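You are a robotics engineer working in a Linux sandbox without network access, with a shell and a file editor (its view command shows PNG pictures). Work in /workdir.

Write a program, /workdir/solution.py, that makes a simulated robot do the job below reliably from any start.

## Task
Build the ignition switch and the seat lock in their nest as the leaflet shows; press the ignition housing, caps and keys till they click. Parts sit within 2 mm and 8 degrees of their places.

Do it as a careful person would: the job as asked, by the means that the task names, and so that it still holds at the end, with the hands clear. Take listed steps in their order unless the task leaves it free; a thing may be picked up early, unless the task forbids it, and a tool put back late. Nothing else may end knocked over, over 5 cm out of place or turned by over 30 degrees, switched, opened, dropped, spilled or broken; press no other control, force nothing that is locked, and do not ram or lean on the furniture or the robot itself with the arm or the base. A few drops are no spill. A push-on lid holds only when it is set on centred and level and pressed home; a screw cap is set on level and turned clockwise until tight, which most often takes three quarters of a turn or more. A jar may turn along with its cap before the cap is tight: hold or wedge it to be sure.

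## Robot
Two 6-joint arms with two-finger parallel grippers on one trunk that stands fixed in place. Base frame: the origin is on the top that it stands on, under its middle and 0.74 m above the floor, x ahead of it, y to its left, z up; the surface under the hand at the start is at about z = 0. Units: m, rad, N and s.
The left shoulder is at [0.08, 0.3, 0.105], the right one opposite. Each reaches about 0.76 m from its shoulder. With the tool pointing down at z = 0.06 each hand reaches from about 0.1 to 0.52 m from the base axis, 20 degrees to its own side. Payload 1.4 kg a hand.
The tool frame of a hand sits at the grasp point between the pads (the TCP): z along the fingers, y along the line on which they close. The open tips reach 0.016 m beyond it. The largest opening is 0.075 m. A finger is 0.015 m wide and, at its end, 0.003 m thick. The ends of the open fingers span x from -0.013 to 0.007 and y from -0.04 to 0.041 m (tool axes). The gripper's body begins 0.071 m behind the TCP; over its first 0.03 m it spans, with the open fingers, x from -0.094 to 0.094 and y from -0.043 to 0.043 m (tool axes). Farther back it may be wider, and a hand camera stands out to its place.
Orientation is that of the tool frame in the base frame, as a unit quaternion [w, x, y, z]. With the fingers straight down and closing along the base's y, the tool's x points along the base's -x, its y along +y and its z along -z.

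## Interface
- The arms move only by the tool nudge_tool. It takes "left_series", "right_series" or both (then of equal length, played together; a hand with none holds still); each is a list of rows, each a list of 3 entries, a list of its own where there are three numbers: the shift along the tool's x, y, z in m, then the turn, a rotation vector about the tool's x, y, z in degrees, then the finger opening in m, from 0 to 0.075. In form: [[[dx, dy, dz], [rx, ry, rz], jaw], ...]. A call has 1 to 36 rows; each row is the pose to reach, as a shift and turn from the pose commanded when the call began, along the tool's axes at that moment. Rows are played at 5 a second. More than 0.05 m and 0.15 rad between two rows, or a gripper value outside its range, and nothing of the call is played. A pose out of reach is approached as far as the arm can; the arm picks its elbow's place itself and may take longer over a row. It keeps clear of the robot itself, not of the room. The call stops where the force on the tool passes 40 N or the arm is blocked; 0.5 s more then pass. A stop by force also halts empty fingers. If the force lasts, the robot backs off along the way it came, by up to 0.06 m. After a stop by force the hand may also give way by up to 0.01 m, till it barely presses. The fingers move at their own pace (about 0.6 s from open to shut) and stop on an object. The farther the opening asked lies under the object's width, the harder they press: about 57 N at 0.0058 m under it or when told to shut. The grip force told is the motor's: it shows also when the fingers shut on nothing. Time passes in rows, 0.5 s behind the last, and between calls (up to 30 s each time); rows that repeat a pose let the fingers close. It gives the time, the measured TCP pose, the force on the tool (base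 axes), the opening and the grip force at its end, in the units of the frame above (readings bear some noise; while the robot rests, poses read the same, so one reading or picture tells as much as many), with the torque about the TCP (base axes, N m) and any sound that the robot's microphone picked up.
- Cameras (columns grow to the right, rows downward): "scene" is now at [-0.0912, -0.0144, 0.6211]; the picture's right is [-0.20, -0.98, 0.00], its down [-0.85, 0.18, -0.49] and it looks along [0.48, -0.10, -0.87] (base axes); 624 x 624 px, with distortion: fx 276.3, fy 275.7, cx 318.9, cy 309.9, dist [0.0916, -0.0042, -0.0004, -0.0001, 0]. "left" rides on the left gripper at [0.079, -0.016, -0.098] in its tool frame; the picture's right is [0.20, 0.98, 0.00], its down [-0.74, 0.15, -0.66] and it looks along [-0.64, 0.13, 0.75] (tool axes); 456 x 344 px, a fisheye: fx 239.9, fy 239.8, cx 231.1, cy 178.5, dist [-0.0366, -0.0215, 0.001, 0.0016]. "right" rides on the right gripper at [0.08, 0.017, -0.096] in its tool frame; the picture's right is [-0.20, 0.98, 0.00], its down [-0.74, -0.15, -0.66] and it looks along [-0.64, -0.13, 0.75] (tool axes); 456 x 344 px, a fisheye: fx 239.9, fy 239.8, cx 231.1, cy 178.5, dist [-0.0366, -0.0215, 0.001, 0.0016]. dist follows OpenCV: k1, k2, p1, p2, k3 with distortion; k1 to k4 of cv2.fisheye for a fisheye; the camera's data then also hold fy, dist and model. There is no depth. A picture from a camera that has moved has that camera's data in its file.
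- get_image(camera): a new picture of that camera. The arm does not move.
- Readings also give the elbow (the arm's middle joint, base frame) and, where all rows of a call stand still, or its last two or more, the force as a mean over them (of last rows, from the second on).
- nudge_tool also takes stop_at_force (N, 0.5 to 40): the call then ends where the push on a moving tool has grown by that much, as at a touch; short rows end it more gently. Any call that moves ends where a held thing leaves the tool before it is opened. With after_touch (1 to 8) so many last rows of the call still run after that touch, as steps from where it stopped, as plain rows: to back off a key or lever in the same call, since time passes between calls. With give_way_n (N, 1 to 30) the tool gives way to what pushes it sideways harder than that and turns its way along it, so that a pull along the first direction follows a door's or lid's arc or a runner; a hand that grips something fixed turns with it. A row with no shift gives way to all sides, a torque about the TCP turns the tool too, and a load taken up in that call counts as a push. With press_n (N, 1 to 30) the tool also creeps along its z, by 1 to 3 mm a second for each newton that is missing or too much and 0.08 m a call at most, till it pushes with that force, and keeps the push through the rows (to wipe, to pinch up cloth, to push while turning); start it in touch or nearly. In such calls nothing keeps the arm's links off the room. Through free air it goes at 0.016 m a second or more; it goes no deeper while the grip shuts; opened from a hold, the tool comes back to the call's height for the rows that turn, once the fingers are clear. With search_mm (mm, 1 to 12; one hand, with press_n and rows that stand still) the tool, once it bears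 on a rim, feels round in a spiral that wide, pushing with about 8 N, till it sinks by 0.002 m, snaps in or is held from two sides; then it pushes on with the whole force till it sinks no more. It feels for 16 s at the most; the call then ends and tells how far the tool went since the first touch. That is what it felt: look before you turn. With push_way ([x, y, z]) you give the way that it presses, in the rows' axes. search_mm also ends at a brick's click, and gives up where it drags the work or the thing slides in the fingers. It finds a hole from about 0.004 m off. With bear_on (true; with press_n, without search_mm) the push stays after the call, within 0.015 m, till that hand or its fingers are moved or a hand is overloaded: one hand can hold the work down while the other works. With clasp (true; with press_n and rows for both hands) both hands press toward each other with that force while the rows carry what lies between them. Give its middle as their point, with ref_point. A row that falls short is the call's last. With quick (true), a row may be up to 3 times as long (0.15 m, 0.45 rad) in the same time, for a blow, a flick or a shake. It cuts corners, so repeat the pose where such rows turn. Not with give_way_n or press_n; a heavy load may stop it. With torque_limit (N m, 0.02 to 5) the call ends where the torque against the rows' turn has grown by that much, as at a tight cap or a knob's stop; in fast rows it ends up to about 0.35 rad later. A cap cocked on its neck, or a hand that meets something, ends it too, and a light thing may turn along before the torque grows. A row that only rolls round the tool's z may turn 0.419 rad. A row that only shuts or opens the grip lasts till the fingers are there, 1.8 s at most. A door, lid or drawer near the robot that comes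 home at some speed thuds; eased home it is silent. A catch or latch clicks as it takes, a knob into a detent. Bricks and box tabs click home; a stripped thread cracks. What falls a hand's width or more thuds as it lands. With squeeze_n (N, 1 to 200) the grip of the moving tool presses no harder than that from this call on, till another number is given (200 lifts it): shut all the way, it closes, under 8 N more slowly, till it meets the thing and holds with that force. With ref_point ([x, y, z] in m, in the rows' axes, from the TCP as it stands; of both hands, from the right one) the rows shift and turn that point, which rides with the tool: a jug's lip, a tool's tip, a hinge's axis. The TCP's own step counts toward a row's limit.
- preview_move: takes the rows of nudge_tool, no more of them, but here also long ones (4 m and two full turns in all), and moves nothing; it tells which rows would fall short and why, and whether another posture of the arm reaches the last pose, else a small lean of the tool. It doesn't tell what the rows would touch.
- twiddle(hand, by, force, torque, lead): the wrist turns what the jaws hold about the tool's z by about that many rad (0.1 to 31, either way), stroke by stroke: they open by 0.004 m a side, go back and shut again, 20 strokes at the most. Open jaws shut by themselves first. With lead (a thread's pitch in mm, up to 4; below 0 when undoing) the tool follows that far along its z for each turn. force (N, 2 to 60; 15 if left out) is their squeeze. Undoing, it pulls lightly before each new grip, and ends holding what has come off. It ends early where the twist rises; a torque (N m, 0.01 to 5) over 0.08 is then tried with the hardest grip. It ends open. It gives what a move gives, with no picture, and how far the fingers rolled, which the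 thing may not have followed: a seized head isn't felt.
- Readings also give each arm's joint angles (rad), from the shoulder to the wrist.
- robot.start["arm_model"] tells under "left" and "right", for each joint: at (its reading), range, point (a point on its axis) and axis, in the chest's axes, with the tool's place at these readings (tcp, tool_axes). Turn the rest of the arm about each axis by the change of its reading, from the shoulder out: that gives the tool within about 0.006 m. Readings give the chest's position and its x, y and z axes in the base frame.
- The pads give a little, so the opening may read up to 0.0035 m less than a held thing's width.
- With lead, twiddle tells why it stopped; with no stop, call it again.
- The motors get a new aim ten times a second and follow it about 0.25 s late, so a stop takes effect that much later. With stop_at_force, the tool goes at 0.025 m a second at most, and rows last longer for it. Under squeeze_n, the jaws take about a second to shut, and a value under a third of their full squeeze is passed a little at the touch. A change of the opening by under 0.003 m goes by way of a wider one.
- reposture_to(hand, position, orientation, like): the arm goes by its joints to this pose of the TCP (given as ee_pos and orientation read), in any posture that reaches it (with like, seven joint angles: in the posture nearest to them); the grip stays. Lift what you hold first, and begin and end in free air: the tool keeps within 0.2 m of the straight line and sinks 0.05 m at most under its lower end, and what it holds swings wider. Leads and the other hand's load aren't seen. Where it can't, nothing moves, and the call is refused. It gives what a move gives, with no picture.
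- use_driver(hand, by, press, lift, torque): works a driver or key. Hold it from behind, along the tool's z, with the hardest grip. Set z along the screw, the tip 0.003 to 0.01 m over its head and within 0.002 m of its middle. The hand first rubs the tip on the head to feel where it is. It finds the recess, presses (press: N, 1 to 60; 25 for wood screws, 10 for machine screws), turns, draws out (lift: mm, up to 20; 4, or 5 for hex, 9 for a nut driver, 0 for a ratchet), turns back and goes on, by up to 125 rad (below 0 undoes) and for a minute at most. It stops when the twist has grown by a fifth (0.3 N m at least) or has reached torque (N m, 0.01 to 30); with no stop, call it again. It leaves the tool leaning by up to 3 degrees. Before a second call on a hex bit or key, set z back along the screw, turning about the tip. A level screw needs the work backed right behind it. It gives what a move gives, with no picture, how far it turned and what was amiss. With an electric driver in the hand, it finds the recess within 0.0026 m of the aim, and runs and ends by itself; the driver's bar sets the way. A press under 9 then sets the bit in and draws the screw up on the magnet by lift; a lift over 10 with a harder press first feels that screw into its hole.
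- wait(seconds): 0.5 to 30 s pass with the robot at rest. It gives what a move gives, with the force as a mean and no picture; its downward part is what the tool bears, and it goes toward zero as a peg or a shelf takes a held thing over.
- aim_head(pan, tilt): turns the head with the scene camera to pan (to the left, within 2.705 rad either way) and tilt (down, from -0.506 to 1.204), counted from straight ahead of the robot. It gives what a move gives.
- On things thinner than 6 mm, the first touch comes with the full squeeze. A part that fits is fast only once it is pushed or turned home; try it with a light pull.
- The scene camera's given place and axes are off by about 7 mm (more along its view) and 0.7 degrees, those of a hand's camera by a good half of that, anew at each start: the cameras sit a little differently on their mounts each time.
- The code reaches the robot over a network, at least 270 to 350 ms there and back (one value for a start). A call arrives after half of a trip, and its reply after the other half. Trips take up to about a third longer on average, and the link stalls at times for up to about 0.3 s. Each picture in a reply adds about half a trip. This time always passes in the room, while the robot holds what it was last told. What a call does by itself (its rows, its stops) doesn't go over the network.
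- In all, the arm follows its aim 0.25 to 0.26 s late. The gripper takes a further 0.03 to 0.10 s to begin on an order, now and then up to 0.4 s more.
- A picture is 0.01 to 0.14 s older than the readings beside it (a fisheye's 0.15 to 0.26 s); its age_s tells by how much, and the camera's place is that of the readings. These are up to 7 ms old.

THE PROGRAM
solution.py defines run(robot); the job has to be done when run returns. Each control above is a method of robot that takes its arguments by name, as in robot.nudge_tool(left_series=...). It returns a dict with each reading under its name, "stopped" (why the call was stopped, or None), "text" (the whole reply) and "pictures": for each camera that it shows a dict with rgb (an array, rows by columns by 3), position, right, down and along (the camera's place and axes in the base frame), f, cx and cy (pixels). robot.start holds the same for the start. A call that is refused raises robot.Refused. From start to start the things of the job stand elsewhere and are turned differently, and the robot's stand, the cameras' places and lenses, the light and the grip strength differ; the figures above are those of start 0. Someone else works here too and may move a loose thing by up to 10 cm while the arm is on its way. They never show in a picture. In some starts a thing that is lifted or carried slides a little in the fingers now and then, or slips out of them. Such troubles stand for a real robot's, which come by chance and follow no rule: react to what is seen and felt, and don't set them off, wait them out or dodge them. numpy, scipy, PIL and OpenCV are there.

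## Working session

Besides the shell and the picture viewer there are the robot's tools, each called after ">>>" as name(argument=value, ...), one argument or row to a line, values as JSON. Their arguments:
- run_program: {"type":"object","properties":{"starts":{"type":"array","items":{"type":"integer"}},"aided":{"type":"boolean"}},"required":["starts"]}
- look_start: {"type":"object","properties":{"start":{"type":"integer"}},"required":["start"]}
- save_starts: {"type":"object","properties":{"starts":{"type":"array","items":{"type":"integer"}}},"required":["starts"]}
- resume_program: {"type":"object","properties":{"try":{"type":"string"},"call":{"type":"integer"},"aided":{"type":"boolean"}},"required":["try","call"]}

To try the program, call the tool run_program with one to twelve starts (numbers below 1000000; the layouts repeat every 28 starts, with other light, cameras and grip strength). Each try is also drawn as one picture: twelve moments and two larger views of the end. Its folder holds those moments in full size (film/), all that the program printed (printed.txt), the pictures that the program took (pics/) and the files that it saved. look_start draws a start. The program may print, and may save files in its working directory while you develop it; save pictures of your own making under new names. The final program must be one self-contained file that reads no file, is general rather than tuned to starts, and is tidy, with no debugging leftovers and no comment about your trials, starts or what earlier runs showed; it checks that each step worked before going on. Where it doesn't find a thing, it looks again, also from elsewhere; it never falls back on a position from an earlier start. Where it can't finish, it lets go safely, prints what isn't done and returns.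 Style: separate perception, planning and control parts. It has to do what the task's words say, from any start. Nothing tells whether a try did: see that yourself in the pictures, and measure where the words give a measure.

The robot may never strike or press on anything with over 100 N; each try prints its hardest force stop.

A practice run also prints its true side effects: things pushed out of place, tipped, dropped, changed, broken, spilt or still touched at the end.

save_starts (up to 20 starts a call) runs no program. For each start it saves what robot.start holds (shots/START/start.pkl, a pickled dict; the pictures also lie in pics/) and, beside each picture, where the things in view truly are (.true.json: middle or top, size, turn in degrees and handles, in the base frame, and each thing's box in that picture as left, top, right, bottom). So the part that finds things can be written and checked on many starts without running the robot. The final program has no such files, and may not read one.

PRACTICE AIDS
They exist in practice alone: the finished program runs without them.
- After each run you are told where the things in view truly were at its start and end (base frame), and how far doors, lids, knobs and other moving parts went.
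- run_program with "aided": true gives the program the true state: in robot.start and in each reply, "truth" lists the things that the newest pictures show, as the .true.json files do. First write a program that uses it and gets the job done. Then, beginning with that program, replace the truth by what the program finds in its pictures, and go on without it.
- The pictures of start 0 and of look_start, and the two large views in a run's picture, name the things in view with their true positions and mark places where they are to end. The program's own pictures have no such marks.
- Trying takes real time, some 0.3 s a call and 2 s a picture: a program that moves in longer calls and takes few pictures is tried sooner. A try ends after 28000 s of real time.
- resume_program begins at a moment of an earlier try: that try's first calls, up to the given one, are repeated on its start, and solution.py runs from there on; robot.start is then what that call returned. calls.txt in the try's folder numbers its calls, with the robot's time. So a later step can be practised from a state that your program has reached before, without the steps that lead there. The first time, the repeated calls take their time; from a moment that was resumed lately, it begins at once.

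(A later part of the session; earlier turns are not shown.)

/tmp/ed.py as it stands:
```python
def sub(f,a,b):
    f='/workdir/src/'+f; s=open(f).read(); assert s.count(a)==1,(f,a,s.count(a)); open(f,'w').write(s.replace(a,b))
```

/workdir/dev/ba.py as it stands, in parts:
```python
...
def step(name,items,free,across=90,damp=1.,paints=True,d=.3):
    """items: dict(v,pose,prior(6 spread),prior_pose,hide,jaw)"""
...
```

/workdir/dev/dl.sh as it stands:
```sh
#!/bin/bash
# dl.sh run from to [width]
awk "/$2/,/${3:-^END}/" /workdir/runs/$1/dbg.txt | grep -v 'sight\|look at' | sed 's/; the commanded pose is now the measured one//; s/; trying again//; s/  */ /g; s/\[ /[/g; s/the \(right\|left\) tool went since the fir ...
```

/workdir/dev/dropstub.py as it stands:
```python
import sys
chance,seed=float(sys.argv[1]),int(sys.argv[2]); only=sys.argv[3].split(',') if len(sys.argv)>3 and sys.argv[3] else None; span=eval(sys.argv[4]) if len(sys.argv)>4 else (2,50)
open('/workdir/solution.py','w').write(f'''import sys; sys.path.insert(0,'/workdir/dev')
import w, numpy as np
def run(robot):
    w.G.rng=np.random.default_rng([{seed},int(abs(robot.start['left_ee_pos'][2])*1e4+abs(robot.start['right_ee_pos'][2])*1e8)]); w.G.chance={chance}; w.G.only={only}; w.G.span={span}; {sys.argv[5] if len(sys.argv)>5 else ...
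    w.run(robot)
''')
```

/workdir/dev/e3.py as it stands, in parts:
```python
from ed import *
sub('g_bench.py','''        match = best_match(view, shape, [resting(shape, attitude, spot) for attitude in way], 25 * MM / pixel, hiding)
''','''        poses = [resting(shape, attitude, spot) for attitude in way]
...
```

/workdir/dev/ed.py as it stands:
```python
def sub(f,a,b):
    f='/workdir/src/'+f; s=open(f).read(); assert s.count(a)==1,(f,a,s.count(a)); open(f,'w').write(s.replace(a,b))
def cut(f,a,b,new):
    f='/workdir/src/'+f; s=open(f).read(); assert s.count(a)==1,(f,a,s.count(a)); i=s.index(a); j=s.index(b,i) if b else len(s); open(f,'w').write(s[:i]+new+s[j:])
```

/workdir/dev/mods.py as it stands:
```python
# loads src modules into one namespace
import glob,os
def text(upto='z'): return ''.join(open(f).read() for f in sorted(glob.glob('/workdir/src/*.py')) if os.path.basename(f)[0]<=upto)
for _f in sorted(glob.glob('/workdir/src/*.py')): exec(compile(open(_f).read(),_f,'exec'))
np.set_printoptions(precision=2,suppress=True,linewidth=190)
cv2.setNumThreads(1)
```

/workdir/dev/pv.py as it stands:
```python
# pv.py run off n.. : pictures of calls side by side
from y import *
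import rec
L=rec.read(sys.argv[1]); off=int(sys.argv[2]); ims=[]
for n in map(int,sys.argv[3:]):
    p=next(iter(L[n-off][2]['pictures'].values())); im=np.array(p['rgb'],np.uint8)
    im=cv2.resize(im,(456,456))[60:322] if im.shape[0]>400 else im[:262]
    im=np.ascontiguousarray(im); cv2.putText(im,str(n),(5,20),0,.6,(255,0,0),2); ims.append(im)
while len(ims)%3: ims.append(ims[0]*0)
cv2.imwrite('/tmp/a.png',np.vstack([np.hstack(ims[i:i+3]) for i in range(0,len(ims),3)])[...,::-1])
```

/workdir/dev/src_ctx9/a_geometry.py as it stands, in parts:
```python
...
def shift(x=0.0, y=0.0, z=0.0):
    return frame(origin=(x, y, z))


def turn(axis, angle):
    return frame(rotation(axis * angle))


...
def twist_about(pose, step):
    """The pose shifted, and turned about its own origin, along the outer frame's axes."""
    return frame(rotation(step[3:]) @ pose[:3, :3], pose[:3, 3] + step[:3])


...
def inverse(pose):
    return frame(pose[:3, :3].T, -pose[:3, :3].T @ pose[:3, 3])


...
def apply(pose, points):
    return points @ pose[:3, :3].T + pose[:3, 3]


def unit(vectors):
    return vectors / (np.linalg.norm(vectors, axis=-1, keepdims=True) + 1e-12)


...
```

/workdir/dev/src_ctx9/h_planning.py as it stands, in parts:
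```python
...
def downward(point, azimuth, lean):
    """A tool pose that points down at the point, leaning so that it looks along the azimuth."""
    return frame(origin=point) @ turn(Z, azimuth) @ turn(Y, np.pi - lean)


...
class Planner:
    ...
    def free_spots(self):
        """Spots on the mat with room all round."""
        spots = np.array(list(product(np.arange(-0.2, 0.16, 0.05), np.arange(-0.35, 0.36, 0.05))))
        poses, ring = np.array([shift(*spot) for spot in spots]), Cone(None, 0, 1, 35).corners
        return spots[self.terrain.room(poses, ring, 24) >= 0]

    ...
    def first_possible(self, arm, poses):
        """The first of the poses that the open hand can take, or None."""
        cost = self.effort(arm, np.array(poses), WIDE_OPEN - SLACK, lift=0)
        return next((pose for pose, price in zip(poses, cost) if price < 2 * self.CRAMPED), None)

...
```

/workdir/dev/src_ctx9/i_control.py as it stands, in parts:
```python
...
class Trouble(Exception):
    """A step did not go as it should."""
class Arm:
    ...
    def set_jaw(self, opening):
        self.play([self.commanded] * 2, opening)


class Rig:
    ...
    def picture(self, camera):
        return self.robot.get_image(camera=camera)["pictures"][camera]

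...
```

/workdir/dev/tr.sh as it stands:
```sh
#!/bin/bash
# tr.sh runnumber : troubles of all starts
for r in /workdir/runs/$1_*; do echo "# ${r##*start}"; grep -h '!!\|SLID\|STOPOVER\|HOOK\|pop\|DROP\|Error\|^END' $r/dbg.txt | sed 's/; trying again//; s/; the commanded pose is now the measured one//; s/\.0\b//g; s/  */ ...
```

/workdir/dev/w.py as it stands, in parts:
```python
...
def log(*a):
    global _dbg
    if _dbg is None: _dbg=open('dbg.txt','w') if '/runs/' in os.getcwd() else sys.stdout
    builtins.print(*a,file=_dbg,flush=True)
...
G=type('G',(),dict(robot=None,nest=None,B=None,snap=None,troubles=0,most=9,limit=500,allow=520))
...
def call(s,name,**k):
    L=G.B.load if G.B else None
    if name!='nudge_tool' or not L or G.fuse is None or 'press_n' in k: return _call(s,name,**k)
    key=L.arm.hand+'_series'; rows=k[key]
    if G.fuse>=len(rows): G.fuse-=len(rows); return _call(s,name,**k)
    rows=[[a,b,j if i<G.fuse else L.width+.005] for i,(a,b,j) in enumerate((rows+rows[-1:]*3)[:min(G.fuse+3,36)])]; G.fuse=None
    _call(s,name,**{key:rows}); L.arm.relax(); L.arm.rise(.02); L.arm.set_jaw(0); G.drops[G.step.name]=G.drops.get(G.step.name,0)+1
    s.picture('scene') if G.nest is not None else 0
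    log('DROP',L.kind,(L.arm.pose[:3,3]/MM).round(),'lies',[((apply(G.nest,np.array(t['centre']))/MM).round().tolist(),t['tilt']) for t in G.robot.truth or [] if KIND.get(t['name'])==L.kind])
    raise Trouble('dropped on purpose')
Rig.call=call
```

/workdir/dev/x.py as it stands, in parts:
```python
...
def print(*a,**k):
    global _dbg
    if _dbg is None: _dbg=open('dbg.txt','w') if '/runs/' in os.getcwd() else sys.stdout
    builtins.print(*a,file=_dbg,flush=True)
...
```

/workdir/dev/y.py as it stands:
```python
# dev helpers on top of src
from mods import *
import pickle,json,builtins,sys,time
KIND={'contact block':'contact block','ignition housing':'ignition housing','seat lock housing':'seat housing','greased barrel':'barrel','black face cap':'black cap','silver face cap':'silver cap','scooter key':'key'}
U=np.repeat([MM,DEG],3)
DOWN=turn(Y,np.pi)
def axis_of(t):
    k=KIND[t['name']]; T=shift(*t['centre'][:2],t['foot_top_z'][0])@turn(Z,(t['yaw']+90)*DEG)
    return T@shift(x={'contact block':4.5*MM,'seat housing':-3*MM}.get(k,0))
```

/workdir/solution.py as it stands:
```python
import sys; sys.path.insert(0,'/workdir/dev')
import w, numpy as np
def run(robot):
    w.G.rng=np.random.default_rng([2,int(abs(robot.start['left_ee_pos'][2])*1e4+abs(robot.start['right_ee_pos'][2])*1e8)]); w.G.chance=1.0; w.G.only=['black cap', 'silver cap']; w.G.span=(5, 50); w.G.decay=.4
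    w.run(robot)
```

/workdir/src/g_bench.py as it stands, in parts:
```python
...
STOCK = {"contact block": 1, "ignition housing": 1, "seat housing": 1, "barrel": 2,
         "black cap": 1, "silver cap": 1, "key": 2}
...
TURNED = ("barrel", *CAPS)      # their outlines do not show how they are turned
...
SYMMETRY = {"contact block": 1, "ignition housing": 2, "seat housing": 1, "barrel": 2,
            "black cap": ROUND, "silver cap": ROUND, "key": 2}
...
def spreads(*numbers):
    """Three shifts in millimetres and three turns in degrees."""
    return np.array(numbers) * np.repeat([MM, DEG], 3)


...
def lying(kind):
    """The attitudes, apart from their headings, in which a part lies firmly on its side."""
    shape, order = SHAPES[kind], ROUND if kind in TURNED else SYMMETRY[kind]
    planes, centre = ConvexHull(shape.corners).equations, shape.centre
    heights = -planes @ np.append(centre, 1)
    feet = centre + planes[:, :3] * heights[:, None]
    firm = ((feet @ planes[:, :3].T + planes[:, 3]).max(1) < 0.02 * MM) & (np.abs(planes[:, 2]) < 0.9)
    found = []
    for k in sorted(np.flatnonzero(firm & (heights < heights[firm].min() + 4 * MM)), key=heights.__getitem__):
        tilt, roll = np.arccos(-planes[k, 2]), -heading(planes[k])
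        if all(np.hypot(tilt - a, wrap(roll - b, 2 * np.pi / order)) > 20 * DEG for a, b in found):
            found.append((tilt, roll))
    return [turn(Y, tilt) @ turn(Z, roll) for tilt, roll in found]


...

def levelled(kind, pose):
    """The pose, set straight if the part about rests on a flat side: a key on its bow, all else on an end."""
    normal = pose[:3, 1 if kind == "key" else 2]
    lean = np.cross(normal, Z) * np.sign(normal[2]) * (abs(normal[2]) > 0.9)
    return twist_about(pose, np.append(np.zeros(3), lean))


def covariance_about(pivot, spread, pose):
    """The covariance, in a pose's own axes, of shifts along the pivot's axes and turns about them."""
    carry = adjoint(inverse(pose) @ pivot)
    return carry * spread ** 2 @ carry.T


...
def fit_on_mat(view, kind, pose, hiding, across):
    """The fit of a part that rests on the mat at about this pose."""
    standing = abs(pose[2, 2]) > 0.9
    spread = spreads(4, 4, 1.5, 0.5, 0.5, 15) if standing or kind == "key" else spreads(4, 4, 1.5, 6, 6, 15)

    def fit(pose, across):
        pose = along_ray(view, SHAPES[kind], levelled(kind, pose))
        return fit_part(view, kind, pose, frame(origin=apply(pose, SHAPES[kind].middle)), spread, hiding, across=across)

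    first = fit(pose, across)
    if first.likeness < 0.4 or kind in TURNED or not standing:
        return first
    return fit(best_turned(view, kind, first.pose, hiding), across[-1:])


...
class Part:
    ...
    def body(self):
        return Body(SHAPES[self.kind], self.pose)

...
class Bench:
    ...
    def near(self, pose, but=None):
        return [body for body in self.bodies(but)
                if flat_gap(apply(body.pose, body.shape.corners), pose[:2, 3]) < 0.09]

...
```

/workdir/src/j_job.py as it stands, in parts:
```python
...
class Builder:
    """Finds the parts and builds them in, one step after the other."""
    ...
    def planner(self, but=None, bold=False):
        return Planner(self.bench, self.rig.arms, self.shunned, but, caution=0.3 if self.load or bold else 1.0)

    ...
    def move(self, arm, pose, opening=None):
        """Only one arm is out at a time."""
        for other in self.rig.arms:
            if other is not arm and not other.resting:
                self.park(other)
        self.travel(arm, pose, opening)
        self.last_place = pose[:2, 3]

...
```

>>> run_program(
  starts=[1043,1044,1045,1046],
  aided=true,
)

```text
start 1043: the program ran to its end; ended at 626 s after 311 calls; force stops 0; side effects: none; picture: runs/032_start1043/film.png
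truly, at the start (base frame, m): contact block middle [0.468, 0.202, 0.01], turned 67.0 degrees; seat lock housing middle [0.319, -0.384, 0.015], turned -35.0 degrees; greased barrel middle [0.11, 0.031, 0.017], turned -136.0 degrees; greased barrel middle [0.34, 0.102, 0.017], turned -65.0 degrees; ignition housing middle [0.375, -0.183, 0.015], turned 54.0 degrees; black face cap middle [0.19, 0.292, 0.008], turned 78.0 degrees; silver face cap middle [0.189, 0.024, 0.008], turned 155.0 degrees; scooter key middle [0.333, -0.281, 0.031], turned -90.0 degrees; scooter key middle [0.333, -0.323, 0.031], turned -90.0 degrees; leaflet middle [0.54, -0.118, 0.133], turned -85.0 degrees; stock carton middle [0.65, 0.43, 0.045], turned -84.0 degrees; stock carton middle [0.66, -0.52, 0.045], turned -94.0 degrees
truly, at the end (base frame, m): contact block middle [0.293, -0.02, 0.016], turned -89.0 degrees; seat lock housing middle [0.301, -0.094, 0.021], turned -91.0 degrees; greased barrel middle [0.298, -0.095, 0.026], turned -88.0 degrees; ignition housing middle [0.298, -0.02, 0.035], turned 89.0 degrees; black face cap middle [0.298, -0.02, 0.051], turned -10.0 degrees; silver face cap middle [0.298, -0.094, 0.037], turned 30.0 degrees; scooter key middle [0.297, -0.019, 0.056], turned -90.0 degrees; scooter key middle [0.298, -0.095, 0.042], turned 90.0 degrees; stock carton middle [0.65, 0.43, 0.045], turned -84.0 degrees

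start 1044: the program ran to its end; ended at 630 s after 299 calls; force stops 0; side effects: none; picture: runs/032_start1044/film.png
truly, at the start (base frame, m): contact block middle [0.241, 0.25, 0.01], turned -54.0 degrees; seat lock housing middle [0.386, -0.083, 0.015], turned 118.0 degrees; greased barrel middle [0.175, 0.099, 0.017], turned -24.0 degrees; greased barrel middle [0.179, 0.01, 0.017], turned -87.0 degrees; ignition housing middle [0.405, 0.064, 0.015], turned -44.0 degrees; black face cap middle [0.419, 0.18, 0.008], turned 178.0 degrees; silver face cap middle [0.357, 0.183, 0.008], turned -6.0 degrees; scooter key middle [0.333, -0.181, 0.031], turned -90.0 degrees; scooter key middle [0.333, -0.223, 0.031], turned -90.0 degrees; stock carton middle [0.66, -0.42, 0.045], turned -94.0 degrees; leaflet middle [0.603, 0.045, 0.133], turned -93.0 degrees; stock carton middle [0.65, 0.53, 0.045], turned -84.0 degrees
truly, at the end (base frame, m): contact block middle [0.294, 0.08, 0.016], turned -88.0 degrees; seat lock housing middle [0.301, 0.006, 0.021], turned -90.0 degrees; greased barrel middle [0.298, 0.006, 0.026], turned -89.0 degrees; greased barrel middle [0.298, 0.08, 0.04], turned -83.0 degrees; ignition housing middle [0.298, 0.08, 0.035], turned -92.0 degrees; black face cap middle [0.298, 0.08, 0.051], turned 145.0 degrees; silver face cap middle [0.298, 0.006, 0.037], turned -54.0 degrees; scooter key middle [0.299, 0.006, 0.042], turned -90.0 degrees; scooter key middle [0.299, 0.08, 0.056], turned 90.0 degrees; stock carton middle [0.66, -0.42, 0.045], turned -94.0 degrees

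start 1045: the program ran to its end; ended at 438 s after 233 calls; force stops 0; side effects: none; picture: runs/032_start1045/film.png
truly, at the start (base frame, m): contact block middle [0.453, 0.252, 0.01], turned 166.0 degrees; seat lock housing middle [0.165, 0.203, 0.015], turned 93.0 degrees; greased barrel middle [0.409, 0.116, 0.017], turned 126.0 degrees; greased barrel middle [0.35, 0.168, 0.017], turned -167.0 degrees; ignition housing middle [0.197, 0.074, 0.015], turned -143.0 degrees; black face cap middle [0.168, -0.01, 0.008], turned 40.0 degrees; silver face cap middle [0.287, -0.147, 0.008], turned -174.0 degrees; scooter key middle [0.333, -0.231, 0.031], turned -90.0 degrees; scooter key middle [0.333, -0.273, 0.031], turned -90.0 degrees; stock carton middle [0.65, 0.48, 0.045], turned -84.0 degrees; stock carton middle [0.66, -0.47, 0.045], turned -94.0 degrees; leaflet middle [0.616, 0.001, 0.133], turned -90.0 degrees
truly, at the end (base frame, m): contact block middle [0.293, 0.03, 0.016], turned -90.0 degrees; seat lock housing middle [0.301, -0.044, 0.021], turned -90.0 degrees; greased barrel middle [0.298, 0.03, 0.04], turned 88.0 degrees; greased barrel middle [0.298, -0.044, 0.026], turned 89.0 degrees; ignition housing middle [0.298, 0.03, 0.035], turned -88.0 degrees; black face cap middle [0.298, 0.03, 0.051], turned 26.0 degrees; silver face cap middle [0.298, -0.044, 0.037], turned -159.0 degrees; scooter key middle [0.297, -0.044, 0.042], turned -90.0 degrees; scooter key middle [0.297, 0.03, 0.056], turned -90.0 degrees

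start 1046: the program ran to its end; ended at 506 s after 254 calls; force stops 0; side effects: none; picture: runs/032_start1046/film.png
truly, at the start (base frame, m): contact block middle [0.369, 0.202, 0.01], turned 85.0 degrees; seat lock housing middle [0.388, 0.05, 0.015], turned -3.0 degrees; greased barrel middle [0.126, 0.18, 0.017], turned -44.0 degrees; greased barrel middle [0.309, 0.287, 0.017], turned -84.0 degrees; ignition housing middle [0.152, 0.102, 0.015], turned -28.0 degrees; black face cap middle [0.361, -0.102, 0.008], turned -148.0 degrees; silver face cap middle [0.149, 0.034, 0.008], turned -36.0 degrees; scooter key middle [0.333, -0.181, 0.031], turned -90.0 degrees; scooter key middle [0.333, -0.223, 0.031], turned -90.0 degrees; leaflet middle [0.572, -0.05, 0.133], turned -90.0 degrees; stock carton middle [0.66, -0.42, 0.045], turned -94.0 degrees; stock carton middle [0.65, 0.53, 0.045], turned -84.0 degrees
truly, at the end (base frame, m): contact block middle [0.294, 0.08, 0.016], turned -90.0 degrees; seat lock housing middle [0.301, 0.006, 0.021], turned -92.0 degrees; greased barrel middle [0.298, 0.007, 0.026], turned -91.0 degrees; greased barrel middle [0.299, 0.08, 0.04], turned -91.0 degrees; ignition housing middle [0.298, 0.08, 0.035], turned -90.0 degrees; black face cap middle [0.298, 0.08, 0.051], turned -41.0 degrees; silver face cap middle [0.298, 0.006, 0.037], turned -66.0 degrees; scooter key middle [0.297, 0.007, 0.042], turned -91.0 degrees; scooter key middle [0.299, 0.08, 0.056], turned 90.0 degrees; stock carton middle [0.66, -0.42, 0.045], turned -94.0 degrees
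```

```bash
cd /workdir; dev/tr.sh 032 | grep -v 'on purpose'
```

```text
# 1043
DROP black cap [ 44. 181. 146.] lies [([35, 260, 8], 0)]
DROP silver cap [-46. 22. 119.] lies [([-129, 76, 8], 0)]
DROP silver cap [ 1. -41. 82.] lies [([-0, -42, 38], 0)]
END 626s
# 1044
DROP black cap [ 0. 31. 98.] lies [([-0, 32, 52], 0)]
DROP silver cap [ -3. -42. 92.] lies [([-0, -42, 38], 0)]
END 630s
# 1045
DROP black cap [ -0. 32. 104.] lies [([-0, 32, 52], 0)]
 in hand #200 0.95 SLID open 5.5 [-1.4 -0.3 2.9 -0.1 -1.6 -0.1] {err [ 1. -0.5 -0.3] yaw 0 tilt 2/1} T [-0.1 0.1 28.9]
END 437s
# 1046
!! seat lock housing: the part has slipped out [86 200s]
!! stopped in row 1 (left hand): the held thing left the tool [88 204s]
DROP black cap [-1. 31. 95.] lies [([-0, 31, 75], 2)]
 in hand #181 0.95 SLID open 26.9 [-1.9 0.3 7.1 -0.2 -1.3 -0. ] {err [ 1.3 -0.6 0.9] yaw -4 tilt 2/3} T [-3. 0.8 20.8]
END 506s
```

```bash
cd /workdir/dev && cat >> w.py <<'E'
# deceit: a lying cap's end is misjudged until it has been set down once
G.deceive=False; G.fooled=set()
_ee=mods.end_evidence
def ee(v,body,h):
    e=_ee(v,body,h); lying_=abs(body.pose[2,2])<.5; log('   end %.1f facing %.1f'%(e,unit(v.eye-body.pose[:3,3])@body.pose[:3,2]))
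    if G.deceive and G.step.kind in CAPS and body.shape is SHAPES[G.step.kind]:
        if lying_ and (G.step.kind,1) not in G.fooled: G.fooled.add((G.step.kind,0)); return -2*e
        if (G.step.kind,0) in G.fooled and not lying_: G.fooled.add((G.step.kind,1))
    return e
mods.end_evidence=ee
# tumble: the part is let fall over the open mat from a leaning hand
G.tumble=()
_put=Builder.put
def put(s,st):
    if st.kind in G.tumble and not G.drops.get(st.name):
        G.drops[st.name]=1; L=s.load; P=s.planner(); sp=P.free_spots(); sp=sp[np.linalg.norm(sp,axis=1)<.2]
        pose=P.first_possible(L.arm,[downward((*sp[G.rng.integers(len(sp))],G.rng.uniform(.06,.12)),G.rng.uniform(0,6.3),G.rng.choice([-1,1])*G.rng.uniform(.8,1.2))@turn(Z,G.rng.choice([0,0,1.2])) for _ in range(600)])
        if pose is not None:
            s.move(L.arm,pose); L.arm.set_jaw(L.width+.012); L.arm.set_jaw(0); s.rig.picture('scene')
            log('DROP',L.kind,(L.arm.pose[:3,3]/MM).round(),'lies',[((apply(G.nest,np.array(t['centre']))/MM).round().tolist(),t['tilt']) for t in G.robot.truth or [] if KIND.get(t['name'])==L.kind])
            raise Trouble('dropped on purpose')
    return _put(s,st)
Builder.put=put
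E
cd ..; python dev/dropstub.py 0 3 '' '(5,50)' 'w.G.deceive=True; w.G.tumble=("black cap","silver cap","key"); w.G.allow=700'
```

```text
(no output)
```

>>> run_program(
  starts=[1047,1048,1049,1050],
  aided=true,
)

```text
start 1047: the program ran to its end; ended at 441 s after 186 calls; force stops 0; side effects: none; picture: runs/033_start1047/film.png
truly, at the start (base frame, m): contact block middle [0.177, 0.214, 0.01], turned 159.0 degrees; seat lock housing middle [0.194, 0.022, 0.015], turned 166.0 degrees; greased barrel middle [0.158, 0.098, 0.017], turned 159.0 degrees; greased barrel middle [0.434, -0.172, 0.017], turned -162.0 degrees; ignition housing middle [0.273, -0.204, 0.015], turned 179.0 degrees; black face cap middle [0.177, -0.075, 0.008], turned 92.0 degrees; silver face cap middle [0.133, -0.045, 0.008], turned 2.0 degrees; scooter key middle [0.333, -0.281, 0.031], turned -90.0 degrees; scooter key middle [0.333, -0.323, 0.031], turned -90.0 degrees; stock carton middle [0.65, 0.43, 0.045], turned -84.0 degrees; leaflet middle [0.569, 0.014, 0.133], turned -86.0 degrees; stock carton middle [0.66, -0.52, 0.045], turned -94.0 degrees
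truly, at the end (base frame, m): contact block middle [0.293, -0.02, 0.016], turned -90.0 degrees; seat lock housing middle [0.301, -0.094, 0.021], turned -89.0 degrees; greased barrel middle [0.298, -0.02, 0.04], turned 93.0 degrees; greased barrel middle [0.298, -0.094, 0.026], turned 88.0 degrees; ignition housing middle [0.298, -0.02, 0.035], turned -90.0 degrees; black face cap middle [0.047, -0.034, 0.008], turned -15.0 degrees; silver face cap middle [0.133, -0.045, 0.008], turned 2.0 degrees; scooter key middle [0.333, -0.281, 0.031], turned -90.0 degrees; scooter key middle [0.333, -0.323, 0.031], turned -90.0 degrees; stock carton middle [0.65, 0.43, 0.045], turned -84.0 degrees
ABORTED

start 1048: the program ran to its end; ended at 1322 s after 558 calls; force stops 0; side effects: none; picture: runs/033_start1048/film.png
truly, at the start (base frame, m): contact block middle [0.375, 0.131, 0.01], turned 23.0 degrees; seat lock housing middle [0.325, -0.094, 0.015], turned 77.0 degrees; greased barrel middle [0.239, 0.157, 0.017], turned 16.0 degrees; greased barrel middle [0.186, -0.007, 0.017], turned -149.0 degrees; ignition housing middle [0.304, 0.356, 0.015], turned 20.0 degrees; black face cap middle [0.39, 0.053, 0.008], turned -100.0 degrees; silver face cap middle [0.276, -0.164, 0.008], turned -76.0 degrees; scooter key middle [0.283, -0.231, 0.031], turned -90.0 degrees; scooter key middle [0.283, -0.273, 0.031], turned -90.0 degrees; stock carton middle [0.6, 0.48, 0.045], turned -84.0 degrees; stock carton middle [0.61, -0.47, 0.045], turned -94.0 degrees; leaflet middle [0.558, 0.031, 0.133], turned -95.0 degrees
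truly, at the end (base frame, m): contact block middle [0.244, 0.03, 0.016], turned -90.0 degrees; seat lock housing middle [0.251, -0.044, 0.021], turned -90.0 degrees; greased barrel middle [0.248, 0.03, 0.04], turned -91.0 degrees; ignition housing middle [0.248, 0.03, 0.035], turned -91.0 degrees; black face cap middle [0.248, 0.03, 0.051], turned -107.0 degrees; silver face cap middle [0.248, -0.044, 0.037], turned 81.0 degrees; scooter key middle [0.247, 0.03, 0.056], turned -91.0 degrees; scooter key middle [0.249, -0.044, 0.042], turned -91.0 degrees; stock carton middle [0.6, 0.48, 0.045], turned -84.0 degrees; stock carton middle [0.61, -0.47, 0.045], turned -94.0 degrees

start 1049: the program ran to its end; ended at 1737 s after 635 calls; force stops 0; side effects: none; picture: runs/033_start1049/film.png
truly, at the start (base frame, m): contact block middle [0.439, 0.029, 0.01], turned 44.0 degrees; seat lock housing middle [0.232, -0.314, 0.015], turned 122.0 degrees; greased barrel middle [0.368, 0.034, 0.017], turned 66.0 degrees; greased barrel middle [0.443, 0.364, 0.017], turned 175.0 degrees; ignition housing middle [0.235, -0.166, 0.015], turned -45.0 degrees; black face cap middle [0.305, 0.171, 0.008], turned -94.0 degrees; silver face cap middle [0.196, 0.099, 0.008], turned 15.0 degrees; scooter key middle [0.333, -0.231, 0.031], turned -90.0 degrees; scooter key middle [0.333, -0.273, 0.031], turned -90.0 degrees; stock carton middle [0.65, 0.48, 0.045], turned -84.0 degrees; stock carton middle [0.66, -0.47, 0.045], turned -94.0 degrees; leaflet middle [0.603, 0.037, 0.133], turned -90.0 degrees
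truly, at the end (base frame, m): contact block middle [0.294, 0.03, 0.016], turned -90.0 degrees; seat lock housing middle [0.301, -0.044, 0.021], turned -90.0 degrees; ignition housing middle [0.298, 0.03, 0.035], turned -90.0 degrees; black face cap middle [0.298, 0.03, 0.051], turned 68.0 degrees; silver face cap middle [0.298, -0.044, 0.037], turned 93.0 degrees; scooter key middle [0.297, 0.03, 0.056], turned -90.0 degrees; scooter key middle [0.076, 0.176, 0.012], turned -135.0 degrees
ABORTED

start 1050: the program ran to its end; ended at 1059 s after 488 calls; force stops 0; side effects: none; picture: runs/033_start1050/film.png
truly, at the start (base frame, m): contact block middle [0.169, 0.018, 0.01], turned -46.0 degrees; seat lock housing middle [0.333, 0.245, 0.015], turned -136.0 degrees; greased barrel middle [0.397, 0.467, 0.017], turned -2.0 degrees; greased barrel middle [0.208, 0.263, 0.017], turned 176.0 degrees; ignition housing middle [0.289, 0.366, 0.015], turned -63.0 degrees; black face cap middle [0.413, 0.134, 0.008], turned 164.0 degrees; silver face cap middle [0.212, -0.168, 0.008], turned -20.0 degrees; scooter key middle [0.333, -0.131, 0.031], turned -90.0 degrees; scooter key middle [0.333, -0.173, 0.031], turned -90.0 degrees; leaflet middle [0.557, 0.164, 0.133], turned -94.0 degrees; stock carton middle [0.66, -0.37, 0.045], turned -94.0 degrees; stock carton middle [0.65, 0.58, 0.045], turned -84.0 degrees
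truly, at the end (base frame, m): contact block middle [0.294, 0.13, 0.016], turned -90.0 degrees; seat lock housing middle [0.301, 0.056, 0.021], turned -90.0 degrees; greased barrel middle [0.298, 0.131, 0.04], turned -95.0 degrees; greased barrel middle [0.298, 0.057, 0.026], turned 90.0 degrees; ignition housing middle [0.298, 0.13, 0.035], turned -91.0 degrees; black face cap middle [0.298, 0.13, 0.051], turned 11.0 degrees; silver face cap middle [0.298, 0.056, 0.037], turned -151.0 degrees; scooter key middle [0.299, 0.057, 0.042], turned -85.0 degrees; scooter key middle [0.299, 0.131, 0.056], turned -90.0 degrees; stock carton middle [0.66, -0.37, 0.045], turned -94.0 degrees
```

```bash
cd /workdir; dev/tr.sh 033 | grep -v 'on purpose'
```

```text
# 1047
DROP black cap [-147. -100. 114.] lies [([-251, 18, 8], 0)]
!! black cap: the black cap could not be gripped where it lay [161 342s]
!! black cap: the black cap could not be gripped where it lay [165 353s]
!! black cap: the black cap could not be gripped where it lay [169 369s]
!! black cap: the black cap could not be gripped where it lay [173 387s]
!! black cap: the black cap could not be gripped where it lay [176 403s]
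!! black cap: the black cap could not be gripped where it lay [178 410s]
!! black cap: the black cap could not be gripped where it lay [182 424s]
!! black cap: the black cap could not be gripped where it lay [186 440s]
END 440s
# 1048
DROP black cap [ -48. -149. 89.] lies [([-136, -194, 8], 180)]
 grip right cost 16.2 lean -40 > 42 STOPOVER 370s
!! black cap: the black cap does not go home [216 474s]
!! black cap: the black cap does not go home [224 502s]
 grip left cost 14.2 lean -40 > 42 STOPOVER 560s
 grip right cost 9.6 lean -10 > -10 STOPOVER 613s
!! black cap: the black cap does not go home [306 702s]
!! black cap: the black cap does not go home [315 733s]
DROP silver cap [-152. -102. 69.] lies [([-162, -91, 8], 0)]
DROP key [100. 98. 83.] lies [([35, -229, 31], 0), ([154, 125, 12], 94)]
 grip left cost 10.8 lean 14 > 10 STOPOVER 1079s
DROP key [150. 49. 115.] lies [([-1, 32, 56], 1), ([131, -112, 12], 94)]
 grip left cost 17.5 lean 30 > 30 STOPOVER 1175s
!! seat lock key: the key is no longer as it was seen [516 1182s]
END 1322s
# 1049
DROP black cap [-151. -98. 105.] lies [([-124, -77, 8], 180)]
 grip right cost 12.8 lean -40 > 42 STOPOVER 352s
!! black cap: the black cap does not go home [196 438s]
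!! black cap: the black cap does not go home [205 469s]
 grip right cost 12.5 lean -40 > 42 STOPOVER 502s
!! black cap: the fingers met something on their way to the black cap [225 513s]
 grip right cost 12.9 lean -40 > 42 STOPOVER 519s
!! black cap: the fingers met something on their way to the black cap [235 532s]
 grip right cost 13.3 lean -40 > 42 STOPOVER 546s
!! black cap: the black cap does not go home [291 672s]
!! black cap: the black cap does not go home [305 713s]
DROP silver cap [153. 50. 112.] lies [([157, 67, 8], 0)]
DROP key [-150. 97. 104.] lies [([35, -229, 31], 0), ([-222, 178, 12], 94)]
!! seat lock key: the key could not be gripped where it lay [438 1032s]
!! seat lock key: the key could not be gripped where it lay [544 1420s]
END 1736s
# 1050
DROP black cap [-150. -1. 92.] lies [([-172, 11, 14], 90)]
!! black cap: the black cap does not go home [178 361s]
!! black cap: the black cap does not go home [184 387s]
 grip right cost 12.8 lean -40 > 42 STOPOVER 438s
DROP silver cap [-100. -152. 96.] lies [([-105, -176, 12], 90)]
!! silver cap: the silver cap does not go home [307 673s]
!! silver cap: the silver cap does not go home [321 726s]
 grip left cost 13.1 lean 40 > -42 STOPOVER 779s
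DROP key [-148. -53. 88.] lies [([-97, -120, 3], 90), ([35, -271, 31], 0)]
 grip right cost 13.6 lean 10 > 10 STOPOVER 942s
DROP key [-150. -51. 116.] lies [([-263, 53, 3], 90), ([1, 33, 56], 1)]
 grip right cost 15.8 lean 10 > 10 STOPOVER 979s
 grip right cost 15.3 lean -30 > -30 STOPOVER 1017s
END 1059s
```

```bash
cd /workdir; dev/dl.sh 033_start1048 'STOPOVER 560' '315 733' 125 | grep -v 'aligned\|lowered\|went\|insert' | head -42;  dev/dl.sh 033_start1049 'STOPOVER 546' '291 672' 125 | grep -v 'aligned\|lowered\|went\|insert' | head -36
```

```text
 grip left cost 14.2 lean -40 > 42 STOPOVER 560s
 end 0.9 facing -1.0
 pinpoint #249 True 0.8 {err [1.1 1.2 -0.5] yaw 7 tilt 180/180}
 taken #254 open 26.2 0.67 [0.4 -0.1 0.1 0.2 0.7 0. ] {err [0.6 1.9 -0.8] yaw -7 tilt 179/180}
 in hand #257 0.87 [-0.2 -0.2 0.3 -0.8 0.2 -0.6] {err [-0.8 0.3 1.1] yaw -2 tilt 98/98} T [0.2 0.8 17.7]
 in hand #261 0.86 [0.3 -0.1 0.1 0.6 0.1 0.5] {err [-2.6 0.2 -0.3] yaw -1 tilt 98/98} T [-1. 2.4 17.2]
 end -0.1 facing -0.3
 examine #267 [-49. -200.] d 113 black 0.83 silver 0.33 {err [-0.6 -1.9 -0.7] yaw 0 tilt 91/90}
 end 0.5 facing 0.4
 examine #269 [-55. -203.] d 65 black 0.80 silver 0.20 {err [-0.8 -1. -0.9] yaw 0 tilt 90/90}
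 end 0.5 facing 0.4
 grip right cost 9.6 lean -10 > -10 STOPOVER 613s
 end 0.8 facing 0.4
 pinpoint #272 True 0.88 {err [-1.1 -0.9 -0.8] yaw 0 tilt 90/90}
 taken #275 open 27.0 0.88 [0.2 0.1 -0.7 0.6 0.3 0. ] {err [-1.3 -0.6 -2.2] yaw 1 tilt 90/90}
 in hand #278 0.9 [0.1 -0. -0.2 -0.1 -0.2 0.4] {err [0.2 -1.4 -2.7] yaw -1 tilt 91/90} T [-0.6 1.2 8.5]
 in hand #282 0.76 [-0. 0.1 0.1 -0.1 0.1 0.8] {err [0. -1.8 -2.2] yaw -1 tilt 90/90} T [-1. 1.6 8.9]
 end -1.6 facing -0.5
 examine #287 [99. -101.] d 113 black 0.81 silver 0.29 {err [1.4 -0.7 -0.8] yaw 0 tilt 89/90}
 end 1.3 facing 0.8
 examine #290 [100. -98.] d 122 black 0.76 silver 0.32 {err [1.9 0.3 -0.1] yaw 1 tilt 89/90}
 end 1.3 facing 0.8
 grip left cost 5.0 lean 29 > -60 657s
 end 1.0 facing 0.8
 pinpoint #293 True 0.85 {err [1.9 0.3 -0.1] yaw 1 tilt 89/90}
 taken #296 open 26.6 0.81 [0.2 0.9 -0.3 -1. -0.7 0. ] {err [3.1 0. -0.6] yaw -0 tilt 89/89}
 in hand #299 0.93 [0.3 0. -0.2 -0.4 -0.1 -0.6] {err [-2.3 -0.5 -3.1] yaw 4 tilt 1/2} T [3.9 -0.5 8.1]
 in hand #303 0.95 [0.2 -0.1 0.2 0.2 0. 0.3] {err [-1.4 -0.6 -2.9] yaw 5 tilt 0/1} T [4.1 0. 8.8]
!! black cap: the black cap does not go home [306 702s]
 in hand #309 0.95 [-0.1 -0. -0.1 -0.2 0. -0.3] {err [-2. -0.7 -3.2] yaw 5 tilt 0/1} T [4.1 -0.4 8.2]
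 in hand #312 0.95 [0.1 0.1 0.1 0.2 0.1 0.3] {err [-1.3 -0.1 -2.8] yaw 5 tilt 1/1} T [4.2 -0.3 9.3]
!! black cap: the black cap does not go home [315 733s]
 grip right cost 13.3 lean -40 > 42 STOPOVER 546s
 end 0.4 facing -1.0
 pinpoint #243 True 0.68 {err [-0.8 1.1 -0. ] yaw 5 tilt 180/180}
 taken #248 open 26.2 0.65 [-0.1 0.3 0.3 -0.3 2.6 -0. ] {err [-0.1 1.1 0.3] yaw 5 tilt 178/180}
 in hand #251 0.76 [0.1 -0.4 0.1 2. 0.4 1.7] {err [0.6 0.4 -0.2] yaw 6 tilt 97/98} T [-0.1 0.1 15.8]
 in hand #255 0.68 [0.1 0.1 0. -0.4 0.5 -0.3] {err [0.7 1. -0.1] yaw 6 tilt 98/98} T [0.5 0. 15.6]
 end 0.2 facing -0.5
 examine #260 [-50. -250.] d 107 black 0.85 silver 0.27 {err [1. -0.1 -0.5] yaw -1 tilt 91/90}
 end 1.7 facing 0.8
 pinpoint #264 True 0.91 {err [2.4 -0.8 -0.3] yaw -0 tilt 90/90}
 end 0.1 facing 0.0
 examine #268 [-49. -254.] d 13 black 0.72 silver 0.20 {err [0.7 -0.9 -0.5] yaw 0 tilt 90/90}
 end 0.1 facing 0.0
 grip right cost 6.5 lean -30 > 60 617s
 end 0.1 facing 0.0
 pinpoint #272 True 0.8 {err [0.8 -0.5 -0.3] yaw 4 tilt 86/90}
 end -0.1 facing 0.1
 pinpoint #274 True 0.7 {err [0.4 -0.3 0.2] yaw -6 tilt 81/90}
 end -0.1 facing 0.2
 pinpoint #276 True 0.71 {err [0.7 0.1 0.2] yaw 6 tilt 69/90}
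 taken #279 open 26.8 0.09 [0.5 0.7 -2.5 -0.7 2.6 0. ] {err [-1.5 -2.3 -0.5] yaw -7 tilt 66/90}
 in hand #282 0.36 [-0.5 -0.1 0.3 0.6 -3.8 -1.1] {err [-0.5 1.2 -0.9] yaw 5 tilt 4/24} T [4.4 -0.5 18.1]
 in hand #286 0.44 [-0.5 0.1 -0.5 -0.4 2.9 0.8] {err [-0.5 0.8 -0.6] yaw 4 tilt 3/27} T [4.1 -0.5 18.1]
 in hand #288 0.58 [-0.1 -0. 0.1 0.1 -0.7 -0.2] {err [0.4 1.3 -0.5] yaw 5 tilt 1/24} T [4.3 0.4 17.9]
!! black cap: the black cap does not go home [291 672s]
```

```bash
cd /workdir/dev && python - <<'E'
from ed import *
cut('g_bench.py','def levelled(kind, pose):','def covariance_about','''@cache
def uppers(kind):
    """The directions in a part that may point straight up while it rests on the mat."""
    rolls = np.linspace(0, 2 * np.pi, 180 if kind in TURNED else SYMMETRY[kind], endpoint=False)
    return np.array([Z, -Z] + [(attitude @ turn(Z, roll))[2, :3] for attitude in lying(kind) for roll in rolls])


def levelled(kind, pose):
    """The pose, tipped about the part's middle into an attitude of rest, if one is near."""
    up = pose[:3, :3] @ max(uppers(kind), key=pose[2, :3].dot)
    middle = shift(*SHAPES[kind].middle)
    return twist_about(pose @ middle, np.append(np.zeros(3), np.cross(up, Z) * (up[2] > 0.9))) @ inverse(middle)


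''')
sub('g_bench.py','''    spread = spreads(4, 4, 1.5, 0.5, 0.5, 15) if standing or kind == "key" else spreads(4, 4, 1.5, 6, 6, 15)
''','''    tip = 0.5 if standing else 2 if kind in (*TURNED, "key") else 6
    spread = spreads(4, 4, 1.5, tip, tip, 15)
''')
sub('g_bench.py','''    found = []
    for k in sorted(np.flatnonzero(firm & (heights < heights[firm].min() + 4 * MM)), key=heights.__getitem__):''','''    firm &= heights < heights[firm].min() + (9 if kind == "key" else 4) * MM
    found = []
    for k in sorted(np.flatnonzero(firm), key=heights.__getitem__):''')
E
python -c "
from y import *
for k in STOCK: print(k,[(a[2,:3].round(2).tolist()) for a in lying(k)])"
cd ..; dev/dl.sh 033_start1047 'DROP' '173 387' 125; dev/dl.sh 033_start1049 'DROP key' '438 1032' 125;  python dev/pv.py 033_start1047 0 151 160 164 2>&1 | tail -1; sed -n '150,166p' runs/033_start1047/calls.txt | tr '\n' ';'
```

```text
contact block [[0.26, -0.97, 0.0], [0.26, 0.97, 0.0], [0.28, -0.65, -0.7], [0.28, 0.65, -0.7], [-0.19, -0.69, -0.69], [-0.19, 0.69, -0.69], [-0.26, -0.97, 0.0], [-0.26, 0.97, 0.0], [-0.71, -0.71, 0.0], [-0.71, 0.71, 0.0], [-0.97, -0.26, 0.0], [-0.97, 0.26, 0.0]]
ignition housing [[0.97, 0.26, 0.0], [-0.97, 0.26, 0.0]]
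seat housing [[0.97, -0.26, 0.0], [0.97, 0.26, 0.0], [-0.7, -0.62, -0.36], [-0.7, 0.62, -0.36], [-0.9, 0.0, -0.43], [-0.75, -0.66, 0.0], [-0.75, 0.66, 0.0], [-0.18, -0.68, 0.71], [-0.18, 0.68, 0.71]]
barrel [[-0.96, 0.26, 0.05]]
black cap [[0.71, 0.71, 0.0]]
silver cap [[0.71, 0.71, 0.0]]
key [[-0.0, -1.0, 0.0], [1.0, 0.0, 0.0]]
DROP black cap [-147. -100. 114.] lies [([-251.0, 18.0, 8.0], 0)]
!! black cap: dropped on purpose [159 336s]
 examine #161 [-147. -100.] d 115 black 0.01 silver -0.14 BLANK
 end 0.5 facing 0.7
 examine #161 [-242. 0.] d 142 black 0.58 silver 0.23 {err [0.2 -0.8 -0.5] yaw -0 tilt 0/0}
!! black cap: the black cap could not be gripped where it lay [161 342s]
 end 0.8 facing 0.9
 examine #165 [-251. 17.] d 69 black 0.54 silver 0.44 {err [-0. 0.2 0.2] yaw -0 tilt 0/0}
 examine #165 [-235. 95.] d 90 black 0.29 silver 0.01 BLANK
!! black cap: the black cap could not be gripped where it lay [165 353s]
 end 0.1 facing 0.7
 examine #169 [-251. 18.] d 154 black 0.69 silver 0.23 {err [-0.8 0.3 0.2] yaw -0 tilt 0/0}
!! black cap: the black cap could not be gripped where it lay [169 369s]
 end 1.2 facing 0.8
 examine #173 [-252. 18.] d 160 black 0.64 silver 0.52 {err [-1.7 -0.7 0.4] yaw -0 tilt 0/0}
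!! black cap: the black cap could not be gripped where it lay [173 387s]
DROP key [-150. 97. 104.] lies [([35.0, -229.0, 31.0], 0), ([-222.0, 178.0, 12.0], 94)]
!! ignition key: dropped on purpose [395 893s]
 examine #397 [-150. 97.] d 108 key 0.11 BLANK
 examine #400 [-237. 42.] d 135 key 0.36 BLANK
 examine #403 [-208. 162.] d 136 key 0.33 BLANK
survey ['nest', 'leaflet', 'barrel stand', 'key holder'] 2 [[-210, 165], [335, -363], [-245, 57]]
 examine #410 [-210. 165.] d 48 key 0.38 BLANK
 examine #410 [-245. 57.] d 156 key 0.23 BLANK
 examine #413 [335. -363.] d 177 key 0.37 BLANK
 examine #413 [418. -368.] d 260 key -0.25 BLANK
 locate [-210. 165.] [415, 417, 419]
 candidate 4.8 like 0.57 room 1.0 [-242. 260. 92.] {err [-20.3 82. 80.4] yaw -29 tilt 171/94} 1s
 candidate 13.0 like 0.59 room 1.0 [-239. 194. 13.] {err [-17.4 16.5 0.8] yaw 85 tilt 94/94} 1s
 candidate 3.3 like 0.54 room 1.0 [-239. 255. 13.] {err [-17.2 76.8 0.7] yaw -79 tilt 58/94} 1s
 candidate 6.4 like 0.56 room 0.0 [-208. 232. 0.] {err [14. 53.5 -11.6] yaw 74 tilt 81/94} 1s
 pinpoint #421 True 0.79 {err [-0.1 -1.4 0.1] yaw 0 tilt 0/0}
 grip right cost 1.3 lean 10 > 10 1001s
 pinpoint #424 True 0.79 {err [-0.1 -1.2 0.1] yaw 0 tilt 0/0}
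 taken #427 open 5.5 0.86 [1.4 -0. 0. 0.1 -0.8 0.2] {err [0.6 -1.3 -0.4] yaw 0 tilt 1/1}
 in hand #430 0.86 [0.1 0.1 0. -0.1 -0. 0. ] {err [1.4 -0.6 -0.2] yaw 1 tilt 0/1} T [4.2 0.6 26.7]
 in hand #434 0.87 [-0.1 -0.1 -0. 0. -0.3 -0.1] {err [1.6 0.2 0.3] yaw 0 tilt 0/1} T [4.3 -0.3 27. ]
 aligned [-0.2 0.1 30. -0.2 -0.4 0.3] 1022s
 [435 1028s] stopped in row 2 (right hand): it sank and bears again, or is held from two sides {'went': [-0.0002, -0.0005, -0
 inserted True [0.8 0.8 -0. 1. -1.5 0.3] 1029s
== seat lock key call 438 1032s
StopIteration
150 321.5 s nudge_tool;151 321.8 s get_image;152 323.7 s nudge_tool;153 325.1 s nudge_tool;154 325.4 s get_image;155 327.5 s nudge_tool;156 333.1 s nudge_tool;157 334.5 s nudge_tool;158 335.9 s nudge_tool;159 336.3 s get_image;160 341.6 s nudge_tool;161 341.9 s get_image;162 344.8 s nudge_tool;163 348.8 s nudge_tool;164 353.4 s nudge_tool;165 353.7 s get_image;166 356.5 s nudge_tool;
```

```bash
cd /workdir; sed -i 's/sp=sp\[np.linalg.norm(sp,axis=1)<.2\]/sp=sp[(np.linalg.norm(sp,axis=1)<.2)\&(sp[:,0]>-.11)]/' dev/w.py; python dev/dropstub.py 0 4 '' '(5,50)' 'w.G.tumble=("key","barrel","contact block"); w.G.allow=600'
```

```text
(no output)
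```

>>> run_program(
  starts=[1051,1053,1054,1056],
  aided=true,
)

```text
start 1051: the program ran to its end; ended at 981 s after 441 calls; force stops 0; side effects: sc cap chrome is still touched; picture: runs/034_start1051/film.png
truly, at the start (base frame, m): contact block middle [0.317, -0.049, 0.01], turned 39.0 degrees; seat lock housing middle [0.14, -0.134, 0.015], turned -146.0 degrees; greased barrel middle [0.154, 0.188, 0.017], turned 136.0 degrees; greased barrel middle [0.375, 0.289, 0.017], turned -38.0 degrees; ignition housing middle [0.397, 0.207, 0.015], turned -137.0 degrees; black face cap middle [0.162, 0.05, 0.008], turned 154.0 degrees; silver face cap middle [0.367, 0.02, 0.008], turned -152.0 degrees; scooter key middle [0.283, -0.231, 0.031], turned -90.0 degrees; scooter key middle [0.283, -0.273, 0.031], turned -90.0 degrees; leaflet middle [0.507, -0.12, 0.133], turned -89.0 degrees; stock carton middle [0.6, 0.48, 0.045], turned -84.0 degrees; stock carton middle [0.61, -0.47, 0.045], turned -94.0 degrees
truly, at the end (base frame, m): contact block middle [0.243, 0.03, 0.016], turned -89.0 degrees; seat lock housing middle [0.251, -0.044, 0.021], turned -89.0 degrees; greased barrel middle [0.247, -0.044, 0.028], turned -19.0 degrees; ignition housing middle [0.248, 0.03, 0.035], turned 89.0 degrees; black face cap middle [0.248, 0.03, 0.051], turned 139.0 degrees; silver face cap middle [0.248, -0.044, 0.039], turned 46.0 degrees; scooter key middle [0.283, -0.231, 0.031], turned -90.0 degrees; scooter key middle [0.283, -0.273, 0.031], turned -90.0 degrees; leaflet middle [0.507, -0.12, 0.133], turned -89.0 degrees; stock carton middle [0.6, 0.48, 0.045], turned -84.0 degrees
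ABORTED

start 1053: the program ran to its end; ended at 514 s after 231 calls; force stops 0; side effects: none; picture: runs/034_start1053/film.png
truly, at the start (base frame, m): contact block middle [0.167, 0.099, 0.01], turned 179.0 degrees; seat lock housing middle [0.417, 0.016, 0.015], turned 133.0 degrees; greased barrel middle [0.307, 0.208, 0.017], turned 17.0 degrees; greased barrel middle [0.306, 0.135, 0.017], turned -66.0 degrees; ignition housing middle [0.26, 0.387, 0.015], turned -89.0 degrees; black face cap middle [0.181, -0.038, 0.008], turned -26.0 degrees; silver face cap middle [0.159, -0.228, 0.008], turned -141.0 degrees; scooter key middle [0.333, -0.231, 0.031], turned -90.0 degrees; scooter key middle [0.333, -0.273, 0.031], turned -90.0 degrees; leaflet middle [0.582, 0.09, 0.133], turned -88.0 degrees; stock carton middle [0.65, 0.48, 0.045], turned -84.0 degrees; stock carton middle [0.66, -0.47, 0.045], turned -94.0 degrees
truly, at the end (base frame, m): contact block middle [0.293, 0.03, 0.016], turned -90.0 degrees; seat lock housing middle [0.301, -0.044, 0.021], turned -89.0 degrees; greased barrel middle [0.298, 0.031, 0.04], turned -89.0 degrees; greased barrel middle [0.394, 0.096, 0.007], turned -90.0 degrees; ignition housing middle [0.298, 0.03, 0.035], turned -89.0 degrees; black face cap middle [0.181, -0.038, 0.008], turned -26.0 degrees; silver face cap middle [0.159, -0.228, 0.008], turned -141.0 degrees; scooter key middle [0.333, -0.273, 0.031], turned -90.0 degrees; leaflet middle [0.582, 0.09, 0.133], turned -88.0 degrees
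ABORTED

start 1054: the program ran to its end; ended at 870 s after 395 calls; force stops 0; side effects: none; picture: runs/034_start1054/film.png
truly, at the start (base frame, m): contact block middle [0.201, 0.092, 0.01], turned 23.0 degrees; seat lock housing middle [0.382, -0.101, 0.015], turned -65.0 degrees; greased barrel middle [0.211, -0.004, 0.017], turned 1.0 degrees; greased barrel middle [0.389, 0.031, 0.017], turned 166.0 degrees; ignition housing middle [0.302, 0.203, 0.015], turned 3.0 degrees; black face cap middle [0.403, 0.161, 0.008], turned 77.0 degrees; silver face cap middle [0.332, 0.132, 0.008], turned -131.0 degrees; scooter key middle [0.333, -0.231, 0.031], turned -90.0 degrees; scooter key middle [0.333, -0.273, 0.031], turned -90.0 degrees; leaflet middle [0.548, 0.091, 0.133], turned -86.0 degrees; stock carton middle [0.65, 0.48, 0.045], turned -84.0 degrees; stock carton middle [0.66, -0.47, 0.045], turned -94.0 degrees
truly, at the end (base frame, m): contact block middle [0.294, 0.03, 0.016], turned -90.0 degrees; seat lock housing middle [0.301, -0.044, 0.021], turned -90.0 degrees; ignition housing middle [0.298, 0.03, 0.035], turned -90.0 degrees; black face cap middle [0.298, 0.03, 0.051], turned 77.0 degrees; silver face cap middle [0.298, -0.044, 0.037], turned -176.0 degrees; scooter key middle [0.298, 0.031, 0.056], turned -90.0 degrees; scooter key middle [0.299, -0.045, 0.042], turned -90.0 degrees

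start 1056: the program ran to its end; ended at 691 s after 236 calls; force stops 0; side effects: none; picture: runs/034_start1056/film.png
truly, at the start (base frame, m): contact block middle [0.434, 0.081, 0.01], turned -146.0 degrees; seat lock housing middle [0.286, 0.115, 0.015], turned -78.0 degrees; greased barrel middle [0.401, -0.095, 0.017], turned 180.0 degrees; greased barrel middle [0.19, -0.046, 0.017], turned -47.0 degrees; ignition housing middle [0.193, 0.203, 0.015], turned -111.0 degrees; black face cap middle [0.369, -0.205, 0.008], turned -16.0 degrees; silver face cap middle [0.208, -0.098, 0.008], turned -45.0 degrees; scooter key middle [0.333, -0.281, 0.031], turned -90.0 degrees; scooter key middle [0.333, -0.323, 0.031], turned -90.0 degrees; leaflet middle [0.572, -0.184, 0.133], turned -86.0 degrees; stock carton middle [0.65, 0.43, 0.045], turned -84.0 degrees; stock carton middle [0.66, -0.52, 0.045], turned -94.0 degrees
truly, at the end (base frame, m): contact block middle [0.262, -0.294, 0.01], turned -107.0 degrees; seat lock housing middle [0.286, 0.115, 0.015], turned -78.0 degrees; greased barrel middle [0.401, -0.095, 0.017], turned 180.0 degrees; greased barrel middle [0.19, -0.046, 0.017], turned -47.0 degrees; ignition housing middle [0.235, 0.115, 0.015], turned -113.0 degrees; black face cap middle [0.369, -0.205, 0.008], turned -16.0 degrees; silver face cap middle [0.208, -0.098, 0.008], turned -45.0 degrees; scooter key middle [0.333, -0.281, 0.031], turned -88.0 degrees; scooter key middle [0.333, -0.323, 0.031], turned -90.0 degrees; leaflet middle [0.572, -0.184, 0.133], turned -86.0 degrees; stock carton middle [0.65, 0.43, 0.045], turned -84.0 degrees
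ABORTED
```

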